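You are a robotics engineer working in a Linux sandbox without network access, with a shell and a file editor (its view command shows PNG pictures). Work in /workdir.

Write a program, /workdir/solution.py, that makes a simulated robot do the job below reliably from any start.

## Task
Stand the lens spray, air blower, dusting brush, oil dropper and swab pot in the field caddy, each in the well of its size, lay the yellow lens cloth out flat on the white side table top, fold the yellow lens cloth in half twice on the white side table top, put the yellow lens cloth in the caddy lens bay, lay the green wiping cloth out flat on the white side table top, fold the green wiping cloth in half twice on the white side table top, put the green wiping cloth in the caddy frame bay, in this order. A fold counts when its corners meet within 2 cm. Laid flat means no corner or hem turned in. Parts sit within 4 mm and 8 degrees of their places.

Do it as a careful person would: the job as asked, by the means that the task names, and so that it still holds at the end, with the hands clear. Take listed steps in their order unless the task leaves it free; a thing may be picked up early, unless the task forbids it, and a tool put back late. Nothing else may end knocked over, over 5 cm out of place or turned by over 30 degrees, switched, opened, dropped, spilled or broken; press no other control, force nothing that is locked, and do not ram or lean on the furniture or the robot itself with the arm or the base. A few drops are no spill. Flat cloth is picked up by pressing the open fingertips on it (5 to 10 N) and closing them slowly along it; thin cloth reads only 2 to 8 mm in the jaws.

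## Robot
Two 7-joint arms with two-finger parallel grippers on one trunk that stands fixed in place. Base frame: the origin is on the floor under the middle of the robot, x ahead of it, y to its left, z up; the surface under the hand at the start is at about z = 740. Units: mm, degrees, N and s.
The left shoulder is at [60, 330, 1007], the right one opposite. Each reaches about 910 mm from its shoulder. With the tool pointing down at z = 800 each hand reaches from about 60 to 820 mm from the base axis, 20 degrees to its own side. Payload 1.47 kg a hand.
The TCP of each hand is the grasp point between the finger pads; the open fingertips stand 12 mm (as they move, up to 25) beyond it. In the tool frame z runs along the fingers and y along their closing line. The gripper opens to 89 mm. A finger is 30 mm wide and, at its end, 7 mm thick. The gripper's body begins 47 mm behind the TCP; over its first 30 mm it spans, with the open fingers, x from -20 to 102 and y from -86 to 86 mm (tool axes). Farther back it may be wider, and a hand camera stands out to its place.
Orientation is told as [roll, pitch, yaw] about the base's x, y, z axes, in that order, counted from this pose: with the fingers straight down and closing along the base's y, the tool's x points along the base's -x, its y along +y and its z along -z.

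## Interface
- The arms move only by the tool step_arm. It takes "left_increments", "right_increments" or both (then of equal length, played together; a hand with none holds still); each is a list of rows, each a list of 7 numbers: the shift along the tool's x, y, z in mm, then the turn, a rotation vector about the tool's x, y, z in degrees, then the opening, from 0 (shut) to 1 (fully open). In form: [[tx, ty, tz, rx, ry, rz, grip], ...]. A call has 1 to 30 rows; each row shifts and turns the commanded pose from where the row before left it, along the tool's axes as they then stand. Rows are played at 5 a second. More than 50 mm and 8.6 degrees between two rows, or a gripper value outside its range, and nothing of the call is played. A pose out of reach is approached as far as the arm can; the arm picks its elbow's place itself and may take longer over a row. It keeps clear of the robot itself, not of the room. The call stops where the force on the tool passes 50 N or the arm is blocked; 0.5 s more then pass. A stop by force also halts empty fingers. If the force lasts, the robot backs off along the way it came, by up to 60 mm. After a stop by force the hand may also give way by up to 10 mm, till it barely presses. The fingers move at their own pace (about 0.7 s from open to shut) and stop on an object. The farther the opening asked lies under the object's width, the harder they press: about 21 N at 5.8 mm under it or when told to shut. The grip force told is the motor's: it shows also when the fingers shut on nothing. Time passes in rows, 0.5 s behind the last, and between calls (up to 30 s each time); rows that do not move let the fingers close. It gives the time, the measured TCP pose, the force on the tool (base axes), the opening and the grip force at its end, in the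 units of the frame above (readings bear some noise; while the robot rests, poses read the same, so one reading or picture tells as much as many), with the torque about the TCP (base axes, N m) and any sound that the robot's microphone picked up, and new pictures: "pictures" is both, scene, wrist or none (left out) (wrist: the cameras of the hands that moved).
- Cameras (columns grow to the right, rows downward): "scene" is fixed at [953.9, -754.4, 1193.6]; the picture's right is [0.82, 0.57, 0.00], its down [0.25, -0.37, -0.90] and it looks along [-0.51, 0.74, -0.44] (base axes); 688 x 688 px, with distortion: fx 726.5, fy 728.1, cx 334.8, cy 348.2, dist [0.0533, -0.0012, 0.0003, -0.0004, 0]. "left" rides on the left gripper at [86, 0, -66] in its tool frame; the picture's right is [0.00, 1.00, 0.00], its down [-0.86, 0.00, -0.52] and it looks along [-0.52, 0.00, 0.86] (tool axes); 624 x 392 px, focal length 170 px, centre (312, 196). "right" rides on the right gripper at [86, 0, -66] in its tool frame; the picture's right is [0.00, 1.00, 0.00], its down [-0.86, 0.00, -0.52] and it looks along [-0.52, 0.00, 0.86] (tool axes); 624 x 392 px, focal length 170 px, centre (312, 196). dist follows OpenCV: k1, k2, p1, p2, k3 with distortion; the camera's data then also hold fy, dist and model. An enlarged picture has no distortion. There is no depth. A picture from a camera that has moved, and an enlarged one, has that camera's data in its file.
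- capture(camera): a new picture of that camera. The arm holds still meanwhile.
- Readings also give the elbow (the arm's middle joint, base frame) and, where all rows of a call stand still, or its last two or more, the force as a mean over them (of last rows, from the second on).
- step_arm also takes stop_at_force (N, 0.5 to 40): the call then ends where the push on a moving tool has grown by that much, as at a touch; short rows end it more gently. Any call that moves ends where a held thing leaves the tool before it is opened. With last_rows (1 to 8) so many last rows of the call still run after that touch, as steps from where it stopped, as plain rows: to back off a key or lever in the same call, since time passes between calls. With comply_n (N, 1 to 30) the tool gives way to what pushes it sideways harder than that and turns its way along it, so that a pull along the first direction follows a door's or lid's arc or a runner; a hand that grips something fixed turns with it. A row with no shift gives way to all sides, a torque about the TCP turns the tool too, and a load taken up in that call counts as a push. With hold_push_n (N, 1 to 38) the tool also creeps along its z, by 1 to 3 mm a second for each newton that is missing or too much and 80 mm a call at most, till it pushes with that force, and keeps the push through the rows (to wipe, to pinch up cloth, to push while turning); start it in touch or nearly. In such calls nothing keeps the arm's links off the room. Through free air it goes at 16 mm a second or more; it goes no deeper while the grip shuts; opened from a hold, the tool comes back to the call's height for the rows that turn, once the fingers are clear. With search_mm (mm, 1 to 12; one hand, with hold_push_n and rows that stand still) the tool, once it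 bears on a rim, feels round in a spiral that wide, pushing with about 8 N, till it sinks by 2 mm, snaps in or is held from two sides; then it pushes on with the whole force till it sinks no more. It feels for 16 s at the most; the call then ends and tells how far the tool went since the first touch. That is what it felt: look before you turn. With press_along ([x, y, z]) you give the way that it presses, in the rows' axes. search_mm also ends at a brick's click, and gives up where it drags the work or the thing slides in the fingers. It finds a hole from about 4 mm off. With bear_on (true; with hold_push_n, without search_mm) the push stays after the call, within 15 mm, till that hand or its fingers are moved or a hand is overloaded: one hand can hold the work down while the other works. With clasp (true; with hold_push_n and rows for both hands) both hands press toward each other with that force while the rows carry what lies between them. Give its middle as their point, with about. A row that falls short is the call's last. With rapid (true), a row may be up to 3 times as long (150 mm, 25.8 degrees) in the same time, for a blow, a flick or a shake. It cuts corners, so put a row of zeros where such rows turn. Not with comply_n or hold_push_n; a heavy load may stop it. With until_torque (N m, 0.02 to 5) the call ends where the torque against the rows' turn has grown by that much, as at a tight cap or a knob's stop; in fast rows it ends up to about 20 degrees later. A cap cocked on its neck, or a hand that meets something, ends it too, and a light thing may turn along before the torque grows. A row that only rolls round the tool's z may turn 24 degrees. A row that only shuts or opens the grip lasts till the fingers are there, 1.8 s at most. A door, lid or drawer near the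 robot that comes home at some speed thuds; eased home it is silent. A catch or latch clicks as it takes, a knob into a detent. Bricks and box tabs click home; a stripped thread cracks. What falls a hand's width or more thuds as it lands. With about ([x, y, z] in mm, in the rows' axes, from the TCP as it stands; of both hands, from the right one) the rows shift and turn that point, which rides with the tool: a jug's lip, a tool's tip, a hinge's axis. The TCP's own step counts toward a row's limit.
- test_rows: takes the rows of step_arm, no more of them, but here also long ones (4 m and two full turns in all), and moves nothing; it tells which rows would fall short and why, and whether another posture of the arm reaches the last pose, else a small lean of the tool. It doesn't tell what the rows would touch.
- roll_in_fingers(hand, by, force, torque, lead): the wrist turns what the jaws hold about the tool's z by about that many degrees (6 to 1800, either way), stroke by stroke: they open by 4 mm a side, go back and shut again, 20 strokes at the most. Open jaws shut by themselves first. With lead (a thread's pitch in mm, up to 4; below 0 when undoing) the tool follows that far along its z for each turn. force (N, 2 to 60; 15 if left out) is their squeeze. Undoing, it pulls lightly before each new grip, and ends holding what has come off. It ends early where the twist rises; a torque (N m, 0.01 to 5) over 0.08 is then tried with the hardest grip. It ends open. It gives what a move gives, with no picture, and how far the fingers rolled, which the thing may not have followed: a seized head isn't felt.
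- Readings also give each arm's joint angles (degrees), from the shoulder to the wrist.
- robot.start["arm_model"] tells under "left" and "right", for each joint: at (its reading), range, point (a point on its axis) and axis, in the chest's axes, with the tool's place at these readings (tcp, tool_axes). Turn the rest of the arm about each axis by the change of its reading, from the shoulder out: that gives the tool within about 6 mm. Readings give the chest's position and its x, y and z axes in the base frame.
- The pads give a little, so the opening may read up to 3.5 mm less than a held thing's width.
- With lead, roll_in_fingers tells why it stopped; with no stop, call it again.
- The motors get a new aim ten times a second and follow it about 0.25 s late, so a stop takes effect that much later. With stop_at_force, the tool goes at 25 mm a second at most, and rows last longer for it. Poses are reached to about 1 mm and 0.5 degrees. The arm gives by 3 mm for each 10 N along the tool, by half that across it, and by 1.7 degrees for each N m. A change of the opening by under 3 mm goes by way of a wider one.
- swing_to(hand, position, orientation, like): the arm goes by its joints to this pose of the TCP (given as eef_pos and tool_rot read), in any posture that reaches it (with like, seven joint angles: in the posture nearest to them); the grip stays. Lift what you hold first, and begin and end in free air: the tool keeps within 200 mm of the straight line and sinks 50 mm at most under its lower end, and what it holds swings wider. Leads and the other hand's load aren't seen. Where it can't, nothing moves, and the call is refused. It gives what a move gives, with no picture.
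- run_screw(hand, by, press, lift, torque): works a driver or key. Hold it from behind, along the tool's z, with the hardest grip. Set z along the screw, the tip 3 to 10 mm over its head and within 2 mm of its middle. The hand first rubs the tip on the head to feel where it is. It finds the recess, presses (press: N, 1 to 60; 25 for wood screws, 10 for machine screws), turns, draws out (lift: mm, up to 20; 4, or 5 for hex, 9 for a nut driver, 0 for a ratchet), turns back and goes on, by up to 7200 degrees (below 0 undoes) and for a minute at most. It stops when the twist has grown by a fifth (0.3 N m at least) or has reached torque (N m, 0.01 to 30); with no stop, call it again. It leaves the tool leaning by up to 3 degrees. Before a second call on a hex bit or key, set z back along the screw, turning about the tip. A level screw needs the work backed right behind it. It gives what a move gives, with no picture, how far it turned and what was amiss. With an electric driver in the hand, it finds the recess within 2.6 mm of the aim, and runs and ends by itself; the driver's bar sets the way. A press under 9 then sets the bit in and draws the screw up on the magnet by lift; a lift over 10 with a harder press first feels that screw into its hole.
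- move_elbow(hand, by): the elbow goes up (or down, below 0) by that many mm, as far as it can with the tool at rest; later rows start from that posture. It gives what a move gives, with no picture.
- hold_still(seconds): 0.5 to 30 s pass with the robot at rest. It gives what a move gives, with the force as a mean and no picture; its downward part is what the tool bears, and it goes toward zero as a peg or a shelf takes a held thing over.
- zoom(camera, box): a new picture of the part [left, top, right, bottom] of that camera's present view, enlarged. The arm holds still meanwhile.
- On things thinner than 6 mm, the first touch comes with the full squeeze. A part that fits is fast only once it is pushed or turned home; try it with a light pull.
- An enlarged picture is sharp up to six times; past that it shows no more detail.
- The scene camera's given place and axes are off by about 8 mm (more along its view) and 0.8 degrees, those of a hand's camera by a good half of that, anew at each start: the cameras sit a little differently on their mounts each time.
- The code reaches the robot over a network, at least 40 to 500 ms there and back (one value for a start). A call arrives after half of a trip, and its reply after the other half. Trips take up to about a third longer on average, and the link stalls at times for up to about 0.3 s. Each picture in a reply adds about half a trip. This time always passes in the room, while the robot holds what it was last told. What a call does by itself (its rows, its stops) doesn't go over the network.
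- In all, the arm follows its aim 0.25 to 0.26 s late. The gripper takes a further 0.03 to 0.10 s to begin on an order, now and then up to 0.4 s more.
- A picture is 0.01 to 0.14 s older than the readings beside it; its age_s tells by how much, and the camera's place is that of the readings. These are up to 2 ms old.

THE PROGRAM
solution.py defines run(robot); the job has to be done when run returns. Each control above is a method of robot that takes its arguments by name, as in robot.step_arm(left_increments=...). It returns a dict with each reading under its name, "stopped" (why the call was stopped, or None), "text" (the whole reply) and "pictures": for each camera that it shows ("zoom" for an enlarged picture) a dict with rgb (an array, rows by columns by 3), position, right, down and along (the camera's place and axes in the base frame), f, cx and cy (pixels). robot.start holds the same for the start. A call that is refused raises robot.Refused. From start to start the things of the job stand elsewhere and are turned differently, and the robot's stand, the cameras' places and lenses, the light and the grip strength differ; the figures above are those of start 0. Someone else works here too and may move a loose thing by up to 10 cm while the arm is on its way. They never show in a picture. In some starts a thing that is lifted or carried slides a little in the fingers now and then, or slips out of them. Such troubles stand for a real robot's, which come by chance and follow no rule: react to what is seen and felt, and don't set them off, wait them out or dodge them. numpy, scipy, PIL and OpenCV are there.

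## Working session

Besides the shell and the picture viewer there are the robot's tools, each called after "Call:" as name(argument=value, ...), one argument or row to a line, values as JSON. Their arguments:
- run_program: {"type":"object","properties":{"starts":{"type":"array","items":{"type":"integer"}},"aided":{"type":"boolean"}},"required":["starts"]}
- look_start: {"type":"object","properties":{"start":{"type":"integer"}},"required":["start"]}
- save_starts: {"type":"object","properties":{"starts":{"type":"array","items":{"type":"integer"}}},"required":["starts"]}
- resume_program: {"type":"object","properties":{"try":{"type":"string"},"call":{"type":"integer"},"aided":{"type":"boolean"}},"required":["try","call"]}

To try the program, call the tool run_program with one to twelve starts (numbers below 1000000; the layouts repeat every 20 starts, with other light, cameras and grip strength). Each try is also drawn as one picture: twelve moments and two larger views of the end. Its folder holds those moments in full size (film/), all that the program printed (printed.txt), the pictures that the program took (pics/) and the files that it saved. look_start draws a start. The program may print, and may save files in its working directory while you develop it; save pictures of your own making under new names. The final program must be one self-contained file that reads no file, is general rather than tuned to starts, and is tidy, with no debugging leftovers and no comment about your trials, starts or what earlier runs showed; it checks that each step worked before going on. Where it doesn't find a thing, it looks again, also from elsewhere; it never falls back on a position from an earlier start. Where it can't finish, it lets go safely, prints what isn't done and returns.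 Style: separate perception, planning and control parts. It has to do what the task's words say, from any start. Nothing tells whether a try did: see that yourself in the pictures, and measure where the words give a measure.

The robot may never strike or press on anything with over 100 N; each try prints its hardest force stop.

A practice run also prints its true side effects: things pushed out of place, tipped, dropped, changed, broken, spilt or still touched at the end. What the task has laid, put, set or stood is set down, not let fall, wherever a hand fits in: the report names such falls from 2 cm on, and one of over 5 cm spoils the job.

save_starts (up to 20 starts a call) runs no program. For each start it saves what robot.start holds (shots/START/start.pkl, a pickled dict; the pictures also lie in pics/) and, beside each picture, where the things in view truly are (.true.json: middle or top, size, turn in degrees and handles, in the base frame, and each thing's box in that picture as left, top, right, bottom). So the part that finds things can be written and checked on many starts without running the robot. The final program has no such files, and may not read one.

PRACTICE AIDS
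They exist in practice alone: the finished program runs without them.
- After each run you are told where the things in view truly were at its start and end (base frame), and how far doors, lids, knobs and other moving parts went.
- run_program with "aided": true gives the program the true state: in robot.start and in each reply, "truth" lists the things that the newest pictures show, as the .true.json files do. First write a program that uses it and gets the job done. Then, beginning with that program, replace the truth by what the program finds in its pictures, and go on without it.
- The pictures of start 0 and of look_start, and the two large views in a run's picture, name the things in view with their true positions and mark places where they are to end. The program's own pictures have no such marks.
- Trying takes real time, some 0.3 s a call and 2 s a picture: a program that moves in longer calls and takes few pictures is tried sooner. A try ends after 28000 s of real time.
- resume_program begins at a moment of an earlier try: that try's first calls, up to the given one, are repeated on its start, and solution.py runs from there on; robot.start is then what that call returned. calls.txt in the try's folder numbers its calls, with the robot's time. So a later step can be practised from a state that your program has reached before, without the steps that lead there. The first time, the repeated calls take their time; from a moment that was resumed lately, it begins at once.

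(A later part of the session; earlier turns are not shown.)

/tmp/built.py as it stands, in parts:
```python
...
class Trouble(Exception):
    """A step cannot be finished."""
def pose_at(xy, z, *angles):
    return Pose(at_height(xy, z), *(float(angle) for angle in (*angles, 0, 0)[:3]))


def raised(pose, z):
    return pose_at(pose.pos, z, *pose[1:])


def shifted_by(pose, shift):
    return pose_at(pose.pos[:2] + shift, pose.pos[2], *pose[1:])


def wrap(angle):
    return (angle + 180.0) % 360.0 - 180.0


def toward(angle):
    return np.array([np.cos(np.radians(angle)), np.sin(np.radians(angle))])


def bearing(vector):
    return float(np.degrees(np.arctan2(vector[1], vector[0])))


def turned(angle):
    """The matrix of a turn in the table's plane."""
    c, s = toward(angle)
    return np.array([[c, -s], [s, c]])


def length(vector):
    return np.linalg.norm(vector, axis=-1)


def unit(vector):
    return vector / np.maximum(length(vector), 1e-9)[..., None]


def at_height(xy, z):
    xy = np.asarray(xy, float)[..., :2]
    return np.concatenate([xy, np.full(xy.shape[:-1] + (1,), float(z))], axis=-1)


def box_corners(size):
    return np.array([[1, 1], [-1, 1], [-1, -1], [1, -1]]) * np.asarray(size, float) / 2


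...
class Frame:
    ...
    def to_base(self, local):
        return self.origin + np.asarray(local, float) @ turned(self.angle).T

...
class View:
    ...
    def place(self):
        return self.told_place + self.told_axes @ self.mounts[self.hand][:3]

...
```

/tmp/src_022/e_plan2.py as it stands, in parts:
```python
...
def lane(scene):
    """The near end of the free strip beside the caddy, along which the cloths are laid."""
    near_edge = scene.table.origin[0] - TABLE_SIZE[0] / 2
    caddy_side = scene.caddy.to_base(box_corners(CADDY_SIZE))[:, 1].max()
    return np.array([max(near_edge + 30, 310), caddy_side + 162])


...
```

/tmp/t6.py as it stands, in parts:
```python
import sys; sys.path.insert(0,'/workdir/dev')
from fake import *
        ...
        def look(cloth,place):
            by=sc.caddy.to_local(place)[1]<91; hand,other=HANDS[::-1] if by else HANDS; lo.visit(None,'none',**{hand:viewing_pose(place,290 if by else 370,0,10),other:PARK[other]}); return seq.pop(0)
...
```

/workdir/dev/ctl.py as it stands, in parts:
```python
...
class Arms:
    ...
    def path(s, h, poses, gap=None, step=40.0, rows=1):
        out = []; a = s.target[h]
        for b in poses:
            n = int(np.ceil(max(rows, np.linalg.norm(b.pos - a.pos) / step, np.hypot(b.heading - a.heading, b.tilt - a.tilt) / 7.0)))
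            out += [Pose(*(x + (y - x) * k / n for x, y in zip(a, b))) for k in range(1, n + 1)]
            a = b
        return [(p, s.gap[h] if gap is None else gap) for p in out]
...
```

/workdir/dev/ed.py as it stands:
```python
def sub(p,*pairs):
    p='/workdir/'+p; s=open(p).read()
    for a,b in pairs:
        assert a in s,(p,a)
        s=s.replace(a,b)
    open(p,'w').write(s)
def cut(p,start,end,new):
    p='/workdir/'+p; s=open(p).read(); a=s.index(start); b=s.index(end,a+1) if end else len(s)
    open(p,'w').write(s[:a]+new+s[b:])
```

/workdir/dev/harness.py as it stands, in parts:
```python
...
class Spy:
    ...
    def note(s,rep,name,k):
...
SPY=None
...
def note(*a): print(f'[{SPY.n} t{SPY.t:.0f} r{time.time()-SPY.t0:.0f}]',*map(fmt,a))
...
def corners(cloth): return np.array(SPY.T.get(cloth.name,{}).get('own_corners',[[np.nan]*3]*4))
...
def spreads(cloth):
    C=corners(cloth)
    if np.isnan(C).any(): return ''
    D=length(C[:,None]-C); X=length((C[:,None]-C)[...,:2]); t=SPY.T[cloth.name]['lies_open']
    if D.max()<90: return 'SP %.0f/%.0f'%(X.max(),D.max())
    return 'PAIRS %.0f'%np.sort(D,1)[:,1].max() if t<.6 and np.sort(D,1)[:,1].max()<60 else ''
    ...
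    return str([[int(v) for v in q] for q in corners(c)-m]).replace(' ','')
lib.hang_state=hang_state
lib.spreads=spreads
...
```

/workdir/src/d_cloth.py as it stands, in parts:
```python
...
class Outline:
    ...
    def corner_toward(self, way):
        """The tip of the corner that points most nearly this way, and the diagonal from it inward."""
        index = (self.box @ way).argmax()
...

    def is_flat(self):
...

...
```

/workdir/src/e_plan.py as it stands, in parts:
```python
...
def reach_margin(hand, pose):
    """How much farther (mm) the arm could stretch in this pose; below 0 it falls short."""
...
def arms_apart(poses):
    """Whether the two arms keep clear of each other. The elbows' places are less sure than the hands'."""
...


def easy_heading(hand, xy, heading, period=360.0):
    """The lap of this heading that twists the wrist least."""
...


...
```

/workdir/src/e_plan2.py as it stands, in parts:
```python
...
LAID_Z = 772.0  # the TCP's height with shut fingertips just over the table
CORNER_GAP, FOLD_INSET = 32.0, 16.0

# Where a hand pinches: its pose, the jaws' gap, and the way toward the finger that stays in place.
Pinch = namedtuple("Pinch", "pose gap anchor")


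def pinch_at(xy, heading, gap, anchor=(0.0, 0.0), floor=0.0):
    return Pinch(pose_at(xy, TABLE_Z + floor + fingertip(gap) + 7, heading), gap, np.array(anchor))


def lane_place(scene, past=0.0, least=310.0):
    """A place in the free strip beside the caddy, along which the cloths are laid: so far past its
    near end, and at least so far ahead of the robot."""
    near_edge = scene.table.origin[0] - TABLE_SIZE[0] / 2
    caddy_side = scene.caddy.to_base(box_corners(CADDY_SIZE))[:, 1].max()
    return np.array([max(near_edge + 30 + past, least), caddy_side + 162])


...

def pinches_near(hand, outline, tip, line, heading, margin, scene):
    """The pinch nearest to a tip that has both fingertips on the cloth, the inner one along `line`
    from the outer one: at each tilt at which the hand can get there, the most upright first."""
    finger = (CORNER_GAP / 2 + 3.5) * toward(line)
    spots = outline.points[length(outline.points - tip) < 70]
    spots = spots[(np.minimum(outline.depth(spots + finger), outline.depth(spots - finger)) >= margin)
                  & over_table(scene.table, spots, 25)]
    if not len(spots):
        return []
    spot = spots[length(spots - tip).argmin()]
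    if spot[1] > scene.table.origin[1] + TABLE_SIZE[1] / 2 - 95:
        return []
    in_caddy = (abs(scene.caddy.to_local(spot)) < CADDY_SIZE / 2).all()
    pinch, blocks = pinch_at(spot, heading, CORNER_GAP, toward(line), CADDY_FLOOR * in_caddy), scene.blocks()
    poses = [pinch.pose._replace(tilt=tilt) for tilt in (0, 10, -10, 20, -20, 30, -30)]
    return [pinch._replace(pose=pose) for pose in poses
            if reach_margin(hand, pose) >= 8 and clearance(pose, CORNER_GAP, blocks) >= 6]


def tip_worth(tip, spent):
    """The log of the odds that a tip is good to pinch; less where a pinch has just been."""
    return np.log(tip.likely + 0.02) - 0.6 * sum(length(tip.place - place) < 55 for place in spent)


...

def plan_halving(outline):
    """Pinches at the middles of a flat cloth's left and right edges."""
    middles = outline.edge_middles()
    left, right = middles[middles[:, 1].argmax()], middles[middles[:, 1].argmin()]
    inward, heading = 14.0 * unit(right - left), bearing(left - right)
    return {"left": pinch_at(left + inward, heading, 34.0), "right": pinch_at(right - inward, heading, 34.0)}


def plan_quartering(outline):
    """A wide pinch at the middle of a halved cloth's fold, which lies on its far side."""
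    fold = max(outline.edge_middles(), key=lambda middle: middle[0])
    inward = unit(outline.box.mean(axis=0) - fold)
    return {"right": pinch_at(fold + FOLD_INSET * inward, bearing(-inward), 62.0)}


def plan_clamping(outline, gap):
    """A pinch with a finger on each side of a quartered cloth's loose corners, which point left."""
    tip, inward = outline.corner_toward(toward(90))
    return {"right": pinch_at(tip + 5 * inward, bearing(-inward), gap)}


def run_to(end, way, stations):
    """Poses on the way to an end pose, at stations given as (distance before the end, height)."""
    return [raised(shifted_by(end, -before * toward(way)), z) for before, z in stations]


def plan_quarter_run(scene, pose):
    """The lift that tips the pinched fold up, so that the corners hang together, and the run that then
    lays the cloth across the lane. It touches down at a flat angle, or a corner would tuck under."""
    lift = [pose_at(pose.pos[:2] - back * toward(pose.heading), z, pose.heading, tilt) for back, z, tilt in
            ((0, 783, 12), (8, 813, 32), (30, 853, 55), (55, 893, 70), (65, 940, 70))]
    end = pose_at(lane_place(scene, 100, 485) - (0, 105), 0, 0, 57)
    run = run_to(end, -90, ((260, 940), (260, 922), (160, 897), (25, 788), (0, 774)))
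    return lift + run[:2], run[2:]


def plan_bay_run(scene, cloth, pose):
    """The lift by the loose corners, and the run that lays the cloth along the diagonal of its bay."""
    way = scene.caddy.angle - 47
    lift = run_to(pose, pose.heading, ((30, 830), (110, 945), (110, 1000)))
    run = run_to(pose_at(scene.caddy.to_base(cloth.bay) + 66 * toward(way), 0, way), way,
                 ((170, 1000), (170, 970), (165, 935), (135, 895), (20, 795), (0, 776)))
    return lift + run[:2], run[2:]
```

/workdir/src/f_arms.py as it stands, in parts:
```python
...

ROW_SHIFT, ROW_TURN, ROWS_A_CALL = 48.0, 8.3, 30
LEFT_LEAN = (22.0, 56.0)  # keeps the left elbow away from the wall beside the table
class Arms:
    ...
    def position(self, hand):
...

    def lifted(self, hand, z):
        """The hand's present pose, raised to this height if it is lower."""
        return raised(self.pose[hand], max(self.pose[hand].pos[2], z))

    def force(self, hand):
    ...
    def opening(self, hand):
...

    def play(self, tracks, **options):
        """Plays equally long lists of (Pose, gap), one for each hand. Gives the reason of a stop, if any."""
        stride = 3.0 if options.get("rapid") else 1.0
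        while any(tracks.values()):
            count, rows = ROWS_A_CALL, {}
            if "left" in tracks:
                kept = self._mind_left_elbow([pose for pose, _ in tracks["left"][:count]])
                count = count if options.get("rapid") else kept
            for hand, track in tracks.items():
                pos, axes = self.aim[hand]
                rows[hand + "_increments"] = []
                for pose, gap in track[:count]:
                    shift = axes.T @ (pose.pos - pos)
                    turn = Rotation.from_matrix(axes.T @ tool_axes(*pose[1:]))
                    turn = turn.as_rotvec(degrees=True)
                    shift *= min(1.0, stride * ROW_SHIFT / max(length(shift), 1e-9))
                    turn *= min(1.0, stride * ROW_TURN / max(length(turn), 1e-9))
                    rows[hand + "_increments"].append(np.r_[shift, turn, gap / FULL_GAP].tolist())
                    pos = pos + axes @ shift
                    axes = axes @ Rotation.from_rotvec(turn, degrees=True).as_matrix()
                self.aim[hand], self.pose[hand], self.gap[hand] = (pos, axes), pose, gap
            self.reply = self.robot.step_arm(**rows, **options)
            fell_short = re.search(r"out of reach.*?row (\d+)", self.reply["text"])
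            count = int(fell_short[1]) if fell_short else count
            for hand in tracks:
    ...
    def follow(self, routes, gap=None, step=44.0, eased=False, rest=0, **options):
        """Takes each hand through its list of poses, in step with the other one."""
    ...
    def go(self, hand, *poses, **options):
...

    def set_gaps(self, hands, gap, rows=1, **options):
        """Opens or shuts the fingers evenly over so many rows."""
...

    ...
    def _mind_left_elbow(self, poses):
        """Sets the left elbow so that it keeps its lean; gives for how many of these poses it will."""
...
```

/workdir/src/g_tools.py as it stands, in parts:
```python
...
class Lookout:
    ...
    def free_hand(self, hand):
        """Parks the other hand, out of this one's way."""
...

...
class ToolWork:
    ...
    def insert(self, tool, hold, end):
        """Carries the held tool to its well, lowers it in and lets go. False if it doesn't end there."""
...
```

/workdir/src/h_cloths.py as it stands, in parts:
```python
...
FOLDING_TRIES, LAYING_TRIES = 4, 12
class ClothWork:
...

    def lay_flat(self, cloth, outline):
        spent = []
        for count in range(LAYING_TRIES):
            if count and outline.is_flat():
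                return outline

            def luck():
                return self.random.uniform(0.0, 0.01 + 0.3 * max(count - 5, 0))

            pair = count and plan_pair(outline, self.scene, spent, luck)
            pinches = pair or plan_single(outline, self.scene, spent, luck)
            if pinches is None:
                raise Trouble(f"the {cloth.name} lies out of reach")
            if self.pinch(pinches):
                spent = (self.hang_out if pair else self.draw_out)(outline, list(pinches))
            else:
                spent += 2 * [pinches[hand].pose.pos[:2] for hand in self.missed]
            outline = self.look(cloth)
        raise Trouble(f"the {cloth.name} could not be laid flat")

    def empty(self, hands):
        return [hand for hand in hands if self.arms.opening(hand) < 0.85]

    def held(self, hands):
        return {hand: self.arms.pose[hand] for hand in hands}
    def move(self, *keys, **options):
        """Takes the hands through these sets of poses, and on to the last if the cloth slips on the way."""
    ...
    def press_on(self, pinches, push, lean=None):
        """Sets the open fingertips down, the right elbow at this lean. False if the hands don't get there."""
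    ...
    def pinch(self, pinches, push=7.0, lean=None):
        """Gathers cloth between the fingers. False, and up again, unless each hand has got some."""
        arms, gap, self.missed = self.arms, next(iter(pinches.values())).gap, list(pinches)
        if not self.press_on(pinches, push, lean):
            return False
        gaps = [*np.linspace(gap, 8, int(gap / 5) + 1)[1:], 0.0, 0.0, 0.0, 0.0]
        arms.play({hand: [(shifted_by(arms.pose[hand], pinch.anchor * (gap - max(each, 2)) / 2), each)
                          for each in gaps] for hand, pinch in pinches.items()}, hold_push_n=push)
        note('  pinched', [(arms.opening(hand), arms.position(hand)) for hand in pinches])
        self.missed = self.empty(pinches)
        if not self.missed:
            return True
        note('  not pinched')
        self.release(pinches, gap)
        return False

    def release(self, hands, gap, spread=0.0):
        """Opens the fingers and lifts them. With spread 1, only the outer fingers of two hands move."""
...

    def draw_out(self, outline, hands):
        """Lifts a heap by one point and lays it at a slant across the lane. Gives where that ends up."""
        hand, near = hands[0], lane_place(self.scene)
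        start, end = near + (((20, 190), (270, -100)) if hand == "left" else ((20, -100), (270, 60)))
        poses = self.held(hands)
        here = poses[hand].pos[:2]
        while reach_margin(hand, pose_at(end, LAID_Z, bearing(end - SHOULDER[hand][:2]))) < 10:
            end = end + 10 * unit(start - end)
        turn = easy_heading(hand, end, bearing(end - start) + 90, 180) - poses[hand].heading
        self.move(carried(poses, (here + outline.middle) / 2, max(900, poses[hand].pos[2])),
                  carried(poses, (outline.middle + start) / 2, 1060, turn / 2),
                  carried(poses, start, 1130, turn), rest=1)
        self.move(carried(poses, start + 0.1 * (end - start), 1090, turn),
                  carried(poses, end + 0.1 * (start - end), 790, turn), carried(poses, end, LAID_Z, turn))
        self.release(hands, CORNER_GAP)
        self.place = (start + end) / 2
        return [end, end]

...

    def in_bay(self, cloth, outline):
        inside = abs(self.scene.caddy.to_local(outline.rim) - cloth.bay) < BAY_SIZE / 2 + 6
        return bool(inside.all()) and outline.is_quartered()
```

```bash
cd /workdir && cp -r src /tmp/src_051 && cat > /tmp/e1.py <<'EOF'
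import sys; sys.path.insert(0,'/workdir/dev')
from ed import *
sub('src/f_arms.py',
('''        stride = 3.0 if options.get("rapid") else 1.0
''',''),
('''                kept = self._mind_left_elbow([pose for pose, _ in tracks["left"][:count]])
                count = count if options.get("rapid") else kept
''','''                count = self._mind_left_elbow([pose for pose, _ in tracks["left"][:count]])
'''),
('stride * ROW_SHIFT','ROW_SHIFT'),('stride * ROW_TURN','ROW_TURN'),
('''        """The hand's present pose, raised to this height if it is lower."""
        return raised(self.pose[hand], max(self.pose[hand].pos[2], z))
''','''        """The hand's present pose, raised to this height if it is lower; a long arm draws back for it."""
        pose = raised(self.pose[hand], max(self.pose[hand].pos[2], z))
        back = 5 * unit((SHOULDER[hand] - pose.pos)[:2])
        while 0 < reach_margin(hand, shifted_by(pose, back)) - reach_margin(hand, pose) and reach_margin(hand, pose) < 8:
            pose = shifted_by(pose, back)
        return pose
'''))
cut('src/e_plan2.py','def lane_place(','def pinches_near(','''def lane_place(scene, past=0.0, least=-np.inf):
    """A place in the free strip beside the caddy, along which the cloths are laid: so far past the
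    table's near edge, and at least so far ahead of the robot."""
    caddy_side = scene.caddy.to_base(box_corners(CADDY_SIZE))[:, 1].max()
    near_edge = scene.table.to_base((-TABLE_SIZE[0] / 2, 0))[0]
    return np.array([max(near_edge + past, least), caddy_side + 162])


def within_reach(hand, pose, tilts=(0, 10, -10, 20, -20, 30, -30, 40)):
    """The pose, tilted by as little more as brings it within reach, or else nearest to that."""
    return max((pose._replace(tilt=pose.tilt + tilt) for tilt in tilts),
               key=lambda trial: min(reach_margin(hand, trial), 8))


''')
cut('src/e_plan2.py','def tip_worth(','def plan_halving(','''def is_near(tip, places):
    return any(length(tip.place - place) < 55 for place in places)


def tip_worth(tip, memory):
    """The log of the odds that a tip is a corner that can be pinched."""
    return np.log(tip.likely + 0.02) - sum(1.5 * is_near(tip, [place]) for place in memory.missed)


def pair_worth(outline, a, b, memory):
    """The log of the odds that two tips are neighbouring corners; less if they have just been held."""
    span, along = length(a.place - b.place), unit(b.place - a.place)
    across = (outline.points[::7] - a.place) @ turned(90) @ along
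    beyond = min((across > 8).mean(), (across < -8).mean())
    facing = max(a.inward @ along, -b.inward @ along)
    again = is_near(a, memory.held) and is_near(b, memory.held)
    return (tip_worth(a, memory) + tip_worth(b, memory) + (min(span, CLOTH_SIDE) - 165) / 60 - again
            - 0.3 * max(span - CLOTH_SIDE - 8, 0) - 8 * beyond - 5 * max(facing - 0.87, 0))


def trails_toward_robot(outline, left, right):
    """Whether a cloth held at these places trails toward the robot once the hands stand side by side."""
    return (outline.middle - left) @ turned(90) @ (left - right) > 0


def plan_pair(outline, scene, memory, luck):
    """A Pinch for each hand, at the two tips by which the cloth is best hung out, or None."""
    heaped, choices = outline.area < 0.5 * CLOTH_SIDE ** 2, []
    for left, right in itertools.permutations(outline.tips(), 2):
        heading, worth = wrap(bearing(left.place - right.place) - 90), pair_worth(outline, left, right, memory)
        if abs(heading) < 110 and length(left.place - right.place) > 130 and (worth > -1.6 or not heaped):
            worth += trails_toward_robot(outline, left.place, right.place) - abs(heading) / 250
            choices.append((worth + luck(), heading, left.place, right.place))
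    for worth, heading, left, right in sorted(choices, key=lambda choice: -choice[0]):
        options = [pinches_near(hand, outline, tip, heading + side, heading, 13 if heaped else 9, scene)
                   for hand, tip, side in (("left", left, -90), ("right", right, 90))]
        for pair in sorted(itertools.product(*options), key=lambda two: sum(one.pose.tilt ** 2 for one in two)):
            if arms_apart({hand: pinch.pose for hand, pinch in zip(HANDS, pair)}):
                note('  pair', left, right, worth, 'best', max(c[0] for c in choices), 'h', heading, [p.pose.tilt for p in pair])
                return dict(zip(HANDS, pair))
    return None


def plan_single(outline, scene, memory, luck):
    """A Pinch for one hand, at a tip of the cloth if one can be got at, else farther in, or None."""
    tips = sorted(outline.tips(), key=lambda tip: is_near(tip, memory.held) - tip_worth(tip, memory) - luck())
    inner = sorted(outline.points[::max(outline.area // 12, 1)], key=lambda _: luck())
    for tip in tips + [Tip(place, outline.middle - place, 0.0) for place in inner]:
        for turn, hand in itertools.product((0, 45, -45, 90), HANDS):
            line = bearing(tip.inward) + turn
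            heading = easy_heading(hand, tip.place, line + 90, 180)
            for pinch in pinches_near(hand, outline, tip.place, line, heading, 13, scene):
                note('  single', hand, tip.place)
                return {hand: pinch}
    return None


def carried(poses, middle, z, turn=0.0, span=None, tilted=0.0):
    """The poses of hands that hold a cloth, moved together to have their middle there, turned, set
    this far apart, and left with this share of their tilt. Close hands lean their wrists apart."""
    centre = np.mean([pose.pos[:2] for pose in poses.values()], axis=0)
    moved = {}
    for hand, pose in poses.items():
        arm, heading = turned(turn) @ (pose.pos[:2] - centre), pose.heading + turn
        arm = arm if span is None else unit(arm) * span / 2
        roll = -unit(arm) @ toward(heading + 90) * (1 - tilted) * np.clip((80 - length(arm)) / 3, 0, 12)
        moved[hand] = within_reach(hand, pose_at(middle + arm, z, heading, tilted * pose.tilt, roll))
    return moved


def edge_run(scene, drop, end):
    """The places and heights by which a cloth that hangs `drop` under the TCP is let down beside the
    table and drawn up over its edge, to `end` past that. The edge combs its corners out behind it."""
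    low = TABLE_Z + drop - 70
    stations = ((-35, TABLE_Z + drop + 50), (-35, low), (20, max(low - 40, 805)), (0.75 * drop, 793), (end, LAID_Z - 2))
    return [(lane_place(scene, past), z) for past, z in stations]


def homeward_run(scene):
    """The places and heights by which a hanging cloth is laid toward the robot. The run begins nearly
    level, so that the hem is drawn out behind."""
    end = lane_place(scene, 30, 345)
    stations = ((700 - end[0], 1040), (700 - end[0], 995), (265, 965), (40, 785), (0, LAID_Z - 2))
    return [(end + (before, 0), z) for before, z in stations]


''')
cut('src/e_plan2.py','def plan_clamping(','def run_to(','''def plan_clamping(outline, gap):
    """A pinch with a finger on each side of a quartered cloth's loose corners, which face the robot."""
    tip, inward = outline.corner_toward(toward(180))
    return {"right": pinch_at(tip + 5 * inward, bearing(inward), gap)}


''')
s=open('/workdir/src/e_plan2.py').read(); s=s[:s.index('def plan_quarter_run(')]+'''def plan_quarter_run(scene, pose):
    """The lift that tips the pinched fold up, so that the corners hang together, and the run that then
    lays the cloth down, with the hand sideways to it."""
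    lift = [pose_at(pose.pos[:2] - back * toward(pose.heading), z, pose.heading, tilt) for back, z, tilt in
            ((0, 783, 12), (8, 813, 32), (30, 853, 55), (55, 893, 70), (65, 960, 70))]
    run = [pose_at(place, max(z, 774), 90, 57) for place, z in edge_run(scene, 175, 260)]
    return lift + [run[0]._replace(pos=at_height(lane_place(scene, 100), 965))], run


def plan_bay_run(scene, cloth, pose):
    """The lift by the loose corners, and the run that lays the cloth along the diagonal of its bay."""
    way = scene.caddy.angle - 47
    lift = run_to(pose, pose.heading + 180, ((30, 830), (110, 945), (110, 1000)))
    run = run_to(pose_at(scene.caddy.to_base(cloth.bay) + 73 * toward(way), 0, way + 180), way,
                 ((170, 1000), (170, 970), (165, 935), (135, 895), (20, 795), (0, 776)))
    return lift + run[:2], run[2:]
'''
s=s.replace('''Pinch = namedtuple("Pinch", "pose gap anchor")
''','''Pinch = namedtuple("Pinch", "pose gap anchor")
# Where a cloth was let go last, and where pinches have come up empty since.
Memory = namedtuple("Memory", "held missed")
''').replace('CORNER_GAP, FOLD_INSET = 32.0, 16.0','CORNER_GAP = 32.0').replace('FOLD_INSET * inward','13 * inward')
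open('/workdir/src/e_plan2.py','w').write(s)
cut('src/h_cloths.py','    def lay_flat(','    def empty(','''    def lay_flat(self, cloth, outline):
        """Hangs the cloth out by two corners, or draws it out by one to bare some, until it lies flat."""
        memory, stuck = Memory([], []), True
        for count in range(LAYING_TRIES):

            def luck():
                return self.random.uniform(0.0, np.clip(0.3 * (count - 5), 0.01, 1.0))

            pair = not stuck and plan_pair(outline, self.scene, memory, luck)
            pinches = pair or plan_single(outline, self.scene, memory, luck)
            if pinches is None:
                raise Trouble(f"the {cloth.name} lies out of reach")
            if not self.pinch(pinches):
                memory.missed.extend(pinches[hand].pose.pos[:2] for hand in self.missed)
                outline = self.look(cloth)
                continue
            memory = Memory((self.hang_out if pair else self.draw_out)(outline, pinches), [])
            before, outline = outline, self.look(cloth)
            if outline.is_flat():
                return outline
            stuck = bool(pair) and outline.area < min(0.6 * CLOTH_SIDE ** 2, 1.12 * before.area)
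        raise Trouble(f"the {cloth.name} could not be laid flat")

''')
sub('src/h_cloths.py',('''        note('  pinched', ''','''        if max(map(arms.opening, pinches)) > 5.5:
            note('  late', [arms.opening(hand) for hand in pinches])
            arms.set_gaps(pinches, 0.0, 4, hold_push_n=push / 2)
        note('  pinched', '''))
cut('src/h_cloths.py','    def draw_out(','    def in_bay(','''    def pat(self, pose):
        """Presses down, with the shut fingers of the right hand, what they have just gathered."""
        self.arms.go("right", raised(pose, 815), raised(pose, 795), gap=0.0, rest=2)
        self.arms.go("right", raised(pose, 762), stop_at_force=4.0)
        self.arms.go("right", raised(pose, 830))

    def draw_out(self, outline, pinches):
        """Lifts a heap by one tip and lays it, tip first, across the lane. Gives where that ends up."""
        (hand, pinch), near = next(iter(pinches.items())), lane_place(self.scene, 30, 310)
        start, end = near + (((10, 200), (260, -80)) if hand == "left" else ((20, -100), (270, 60)))
        while reach_margin(hand, pose_at(end, 820, bearing(end - SHOULDER[hand][:2]))) < 25:
            start, end = start - (10, 0), end - (10, 0)
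        poses = self.held(pinches)
        heading = pinch.pose.heading + bearing(start - end) - bearing(pinch.anchor)
        turn = easy_heading(hand, (start + end) / 2, heading) - poses[hand].heading
        self.move(carried(poses, (poses[hand].pos[:2] + outline.middle) / 2, max(900, poses[hand].pos[2])),
                  carried(poses, (outline.middle + start) / 2, 1060, turn / 2),
                  carried(poses, start, 1130, turn), rest=1)
        self.move(carried(poses, start + 0.1 * (end - start), 1090, turn),
                  carried(poses, end + 0.1 * (start - end), 790, turn), carried(poses, end, LAID_Z, turn))
        self.release(pinches, CORNER_GAP)
        self.place = (start + end) / 2
        return [end]

    def hang_out(self, outline, pinches):
        """Lifts a cloth by two tips, draws the hem between them taut and lays it along the lane.
        Gives where they end up."""
        arms, poses = self.arms, self.held(HANDS)
        left, right = (poses[hand].pos[:2] for hand in HANDS)
        middle, turn = (left + right) / 2, wrap(90 - bearing(left - right))
        away = trails_toward_robot(outline, left, right)
        run = edge_run(self.scene, 235, 300) if away else homeward_run(self.scene)
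        start = lane_place(self.scene, 60, 340) if away else run[0][0]
        self.move(carried(poses, (middle + outline.middle) / 2, 880, 0.2 * turn, tilted=1.0),
                  carried(poses, middle + 0.7 * (start - middle), 1020, 0.7 * turn, tilted=0.6),
                  carried(poses, start, 1040, turn), rest=2)
        taut = carried(poses, start, 1040, turn, max(230, length(left - right)))
        arms.follow({hand: [pose] for hand, pose in taut.items()}, step=3, stop_at_force=2.0)
        span = length((arms.position("left") - arms.position("right"))[:2]) - 6
        note('  span', length(left - right), span, turn, 'away' if away else 'home', [arms.opening(hand) for hand in HANDS])
        holding = [hand for hand in HANDS if hand not in self.empty(HANDS)]
        if len(holding) == 1:
            self.lookout.free_hand(*holding)
            return self.draw_out(outline, {hand: pinches[hand] for hand in holding})
        self.move(*(carried(poses, place + (0, max(span / 2 - 90, 0)), z, turn, span) for place, z in run))
        held = [arms.position(hand)[:2] for hand in HANDS]
        self.release(HANDS, CORNER_GAP, spread=1.0)
        self.place = run[-1][0] + 110 * unit(start - run[-1][0])
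        return held

    def halve(self, cloth, outline):
        """Lifts the cloth by its middle line, so that its halves hang together, and lays it down."""
        if not self.pinch(plan_halving(outline)):
            return False
        poses, run = self.held(HANDS), edge_run(self.scene, 140, max(220, 545 - lane_place(self.scene)[0]))
        left, right = (poses[hand].pos[:2] for hand in HANDS)
        middle, turn = (left + right) / 2, wrap(90 - bearing(left - right))
        self.move(carried(poses, middle, 850), carried(poses, middle, 930, turn / 2),
                  carried(poses, *run[0], turn), step=36, rest=2)
        self.move(*(carried(poses, place, z, turn) for place, z in run[1:]), step=36)
        self.release(HANDS, 20.0)
        self.place = run[-1][0] - (60, 0)
        return True

    def quarter(self, cloth, outline):
        """Lifts the halved cloth by the middle of its fold and lays it down with its corners trailing."""
        if not self.pinch(plan_quartering(outline), push=8.0, lean=30.0):
            return False
        self.place = self.lay_along(*plan_quarter_run(self.scene, self.arms.pose["right"])) + (-70, 20)
        return True

    def even_corners(self, cloth, outline):
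        """Nudges the quartered cloth's loose corners together from both sides."""
        pinches = plan_clamping(outline, 80.0)
        note('  tip', pinches['right'].pose, corners(cloth).mean(0))
        if not self.press_on(pinches, 3.0):
            return False
        self.arms.set_gaps(pinches, 24.0, 10, hold_push_n=3.0)
        self.release(pinches, 80.0)
        note('  unpatted', true_now(self.arms, cloth))
        self.pat(pinches["right"].pose)
        return True

    def put_in_bay(self, cloth, outline):
        """Lifts the quartered cloth by its four loose corners, which so stay together, into its bay."""
        pinches = plan_clamping(outline, 70.0)
        note('  tip', pinches['right'].pose, corners(cloth).mean(0))
        if not self.pinch(pinches, push=4.0):
            return False
        lift, run = plan_bay_run(self.scene, cloth, self.arms.pose["right"])
        self.lay_along(lift, run)
        note('  unpatted', true_now(self.arms, cloth))
        self.pat(shifted_by(run[-1], 8 * toward(run[-1].heading)))
        self.place = self.scene.caddy.to_base(cloth.bay)
        return True

    def lay_along(self, lift, run):
        """Lifts what the right hand holds, lets it settle, lays it down and lets go. Gives the place."""
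        self.move(*({"right": pose} for pose in lift), rest=3)
        self.move(*({"right": pose} for pose in run), step=32)
        self.release(["right"], 18.0)
        return run[-1].pos[:2]

''')
sub('src/h_cloths.py',('BAY_SIZE / 2 + 6','BAY_SIZE / 2 + 10'))
sub('dev/harness.py',('lib.hang_state=hang_state','''def true_now(arms,c):
    if not SPY.T: return ''
    arms.look('right'); return spreads(c)
lib.true_now=true_now'''))
EOF
python3 /tmp/e1.py && cat dev/ed.py && cat /tmp/t6.py dev/fake.py
```

```text
def sub(p,*pairs):
    p='/workdir/'+p; s=open(p).read()
    for a,b in pairs:
        assert a in s,(p,a)
        s=s.replace(a,b)
    open(p,'w').write(s)
def cut(p,start,end,new):
    p='/workdir/'+p; s=open(p).read(); a=s.index(start); b=s.index(end,a+1) if end else len(s)
    open(p,'w').write(s[:a]+new+s[b:])
import sys; sys.path.insert(0,'/workdir/dev')
from fake import *
verbose=len(sys.argv)>1
for n in ([int(a) for a in sys.argv[1:]] or (0,1,4,5,6,8,10,14,18)):
    R=Fake(n); lib.note=(lambda *a:print(R.n,*a)) if verbose else lambda *a:None
    if verbose:
        rep=R.rep
        def rp(*a):
            r=rep(*a); print(R.n,'R',np.round(R.p['right'][0]),np.round(R.q['right']),' L',np.round(R.p['left'][0]),np.round(r['left_elbow'][1])); return r
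        R.rep=rp
    T=truth0(n); arms=Arms(R); lo=Lookout(arms); sc=lo.scene; tb=np.array(T['white side table top']['top'][:2]); sc.table=Frame(tb,0); sc.caddy=Frame(tb+(-22,-275),0); sc.seated=set(TOOLS)
    side={h:np.sign(arms.pose[h].heading) for h in HANDS}
    arms.go("left", pose_at((500,280), 1020, 150*side['left'])); arms.lean_elbow("left",42); R.maxy=0; lo.visit(left=pose_at((460,270),980,0),right=pose_at((440,-110),980,0))
    near=lane_place(sc); w=ClothWork(arms,lo)
    for c,h in zip(CLOTHS,((-143,215),(5,224))):
        sc.heaps[c]=Block(Frame(tb+h,0),0,0,0)
        seq=[poly(tb+h+np.array([[-80,20],[0,60],[70,30],[60,-50],[-20,-50]])),poly(near+np.array([[30,170],[190,110],[275,-105],[70,-30]])),
             poly(near+np.array([[55,125],[260,125],[300,80],[300,-80],[260,-125],[55,-125]])),poly(near+(115,0)+box_corners(253)),poly(lane_place(sc,190,545)-(60,0)+box_corners((126,253))),
             *[poly(lane_place(sc,100,485)+(15,-60)+box_corners(128)@turned(55).T)]*2,poly(sc.caddy.to_base(c.bay)+box_corners(124))]
        def look(cloth,place):
            by=sc.caddy.to_local(place)[1]<91; hand,other=HANDS[::-1] if by else HANDS; lo.visit(None,'none',**{hand:viewing_pose(place,290 if by else 370,0,10),other:PARK[other]}); return seq.pop(0)
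        lo.cloth_outline=look; w.stow(c)
    print(n,tb,"lean",round(R.ml),'calls',R.n,'max elbow y',round(R.maxy),"j6",round(R.j6),len(R.warn),R.warn[:1],R.warn[-1:])
from off import *
import lib
lib.truth=lambda *a:0; lib.truth_tilt=lambda *a:0; lib.true_state=lambda *a:''; lib.corners=lambda *a:np.zeros((4,3)); lib.spreads=lambda *a:0; lib.hang_state=lambda *a:0
class Fake:
    class Refused(Exception): pass
    def __init__(s,n):
        s.start=pickle.load(open(f'/workdir/shots/{n}/start.pkl','rb')); s.M={h:ArmModel(s.start,h) for h in HANDS}
        s.q={h:np.array(s.start[h+'_joint angles'],float) for h in HANDS}; s.p={h:read_pose(s.start,h) for h in HANDS}; s.gap={h:89. for h in HANDS}; s.n=0; s.maxy=0; s.warn=[]
    def rep(s,stopped=None):
        s.n+=1; r=dict(stopped=stopped,pictures={},text='')
        for h in HANDS:
            r.update({h+'_eef_pos':s.p[h][0].copy(),h+'_tool_rot':Rotation.from_matrix(s.p[h][1]@TOOL_AT_ZERO).as_euler('xyz',degrees=True),h+'_finger_gap':max(s.gap[h],1.5),h+'_force':[0,0,0],h+'_joint angles':s.q[h].copy(),h+'_elbow':s.M[h].links(s.q[h])[0][3]})
        return r
    def step_arm(s,left_increments=(),right_increments=(),**k):
        if left_increments and right_increments: assert len(left_increments)==len(right_increments)
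        for i in range(max(len(left_increments),len(right_increments))):
            assert i<30
            for h,rows in (('left',left_increments),('right',right_increments)):
                if rows:
                    r=np.array(rows[i]); assert length(r[:3])<=50 and length(r[3:6])<=8.6 and 0<=r[6]<=1
                    p,R=s.p[h]; s.p[h]=(p+R@r[:3],R@Rotation.from_rotvec(r[3:6],degrees=True).as_matrix()); s.gap[h]=r[6]*89
                    for f in (.3,.5,1,1): s.q[h]=s.q[h]+f*s.M[h].step_to(s.q[h],*s.p[h])[0]
                    P,_,t,_=s.M[h].links(s.q[h]); lo,hi=np.transpose(s.M[h].joints['range'])
                    if length(t-s.p[h][0])>3 or (s.q[h]<lo).any() or (s.q[h]>hi).any(): s.warn.append((s.n,h,np.round(s.p[h][0]),np.round(s.q[h])))
                    if h=='right': s.ml=min(getattr(s,'ml',99),s.M[h].lean(s.q[h])); s.j6=min(getattr(s,'j6',99),s.q[h][5])
                    if h=='left': s.maxy=max(s.maxy,P[3,1])
            if k.get('stop_at_force')==2 and length(s.p['left'][0]-s.p['right'][0])>228: return s.rep('force')
        return s.rep()
    def swing_to(s,hand,position,orientation,like):
        q=np.array(like,float)
        for _ in range(60):
            st,idle=s.M[hand].step_to(q,*s.p[hand]); q=q+.5*st+.3*idle*(idle@(np.array(like)-q))
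        for _ in range(5): q=q+s.M[hand].step_to(q,*s.p[hand])[0]
        s.q[hand]=q; return s.rep()
    def move_elbow(s,hand,by):
        M=s.M[hand]; z=M.links(s.q[hand])[0][3,2]+by; c=[M.with_lean(s.q[hand],g) for g in range(15,75,5)]
        s.q[hand]=min(c,key=lambda q:abs(M.links(q)[0][3,2]-z)); return s.rep()
def poly(pts):
    pts=np.array(pts,float); o=pts.min(0)-20; c=np.round(pts-o).astype(np.int32)[:,::-1]; m=np.zeros((500,500),np.uint8); cv2.fillPoly(m,[c],1)
    return Outline(cv2.findContours(m,cv2.RETR_EXTERNAL,cv2.CHAIN_APPROX_NONE)[0][0],np.full(m.shape,100,np.float32),o)
```

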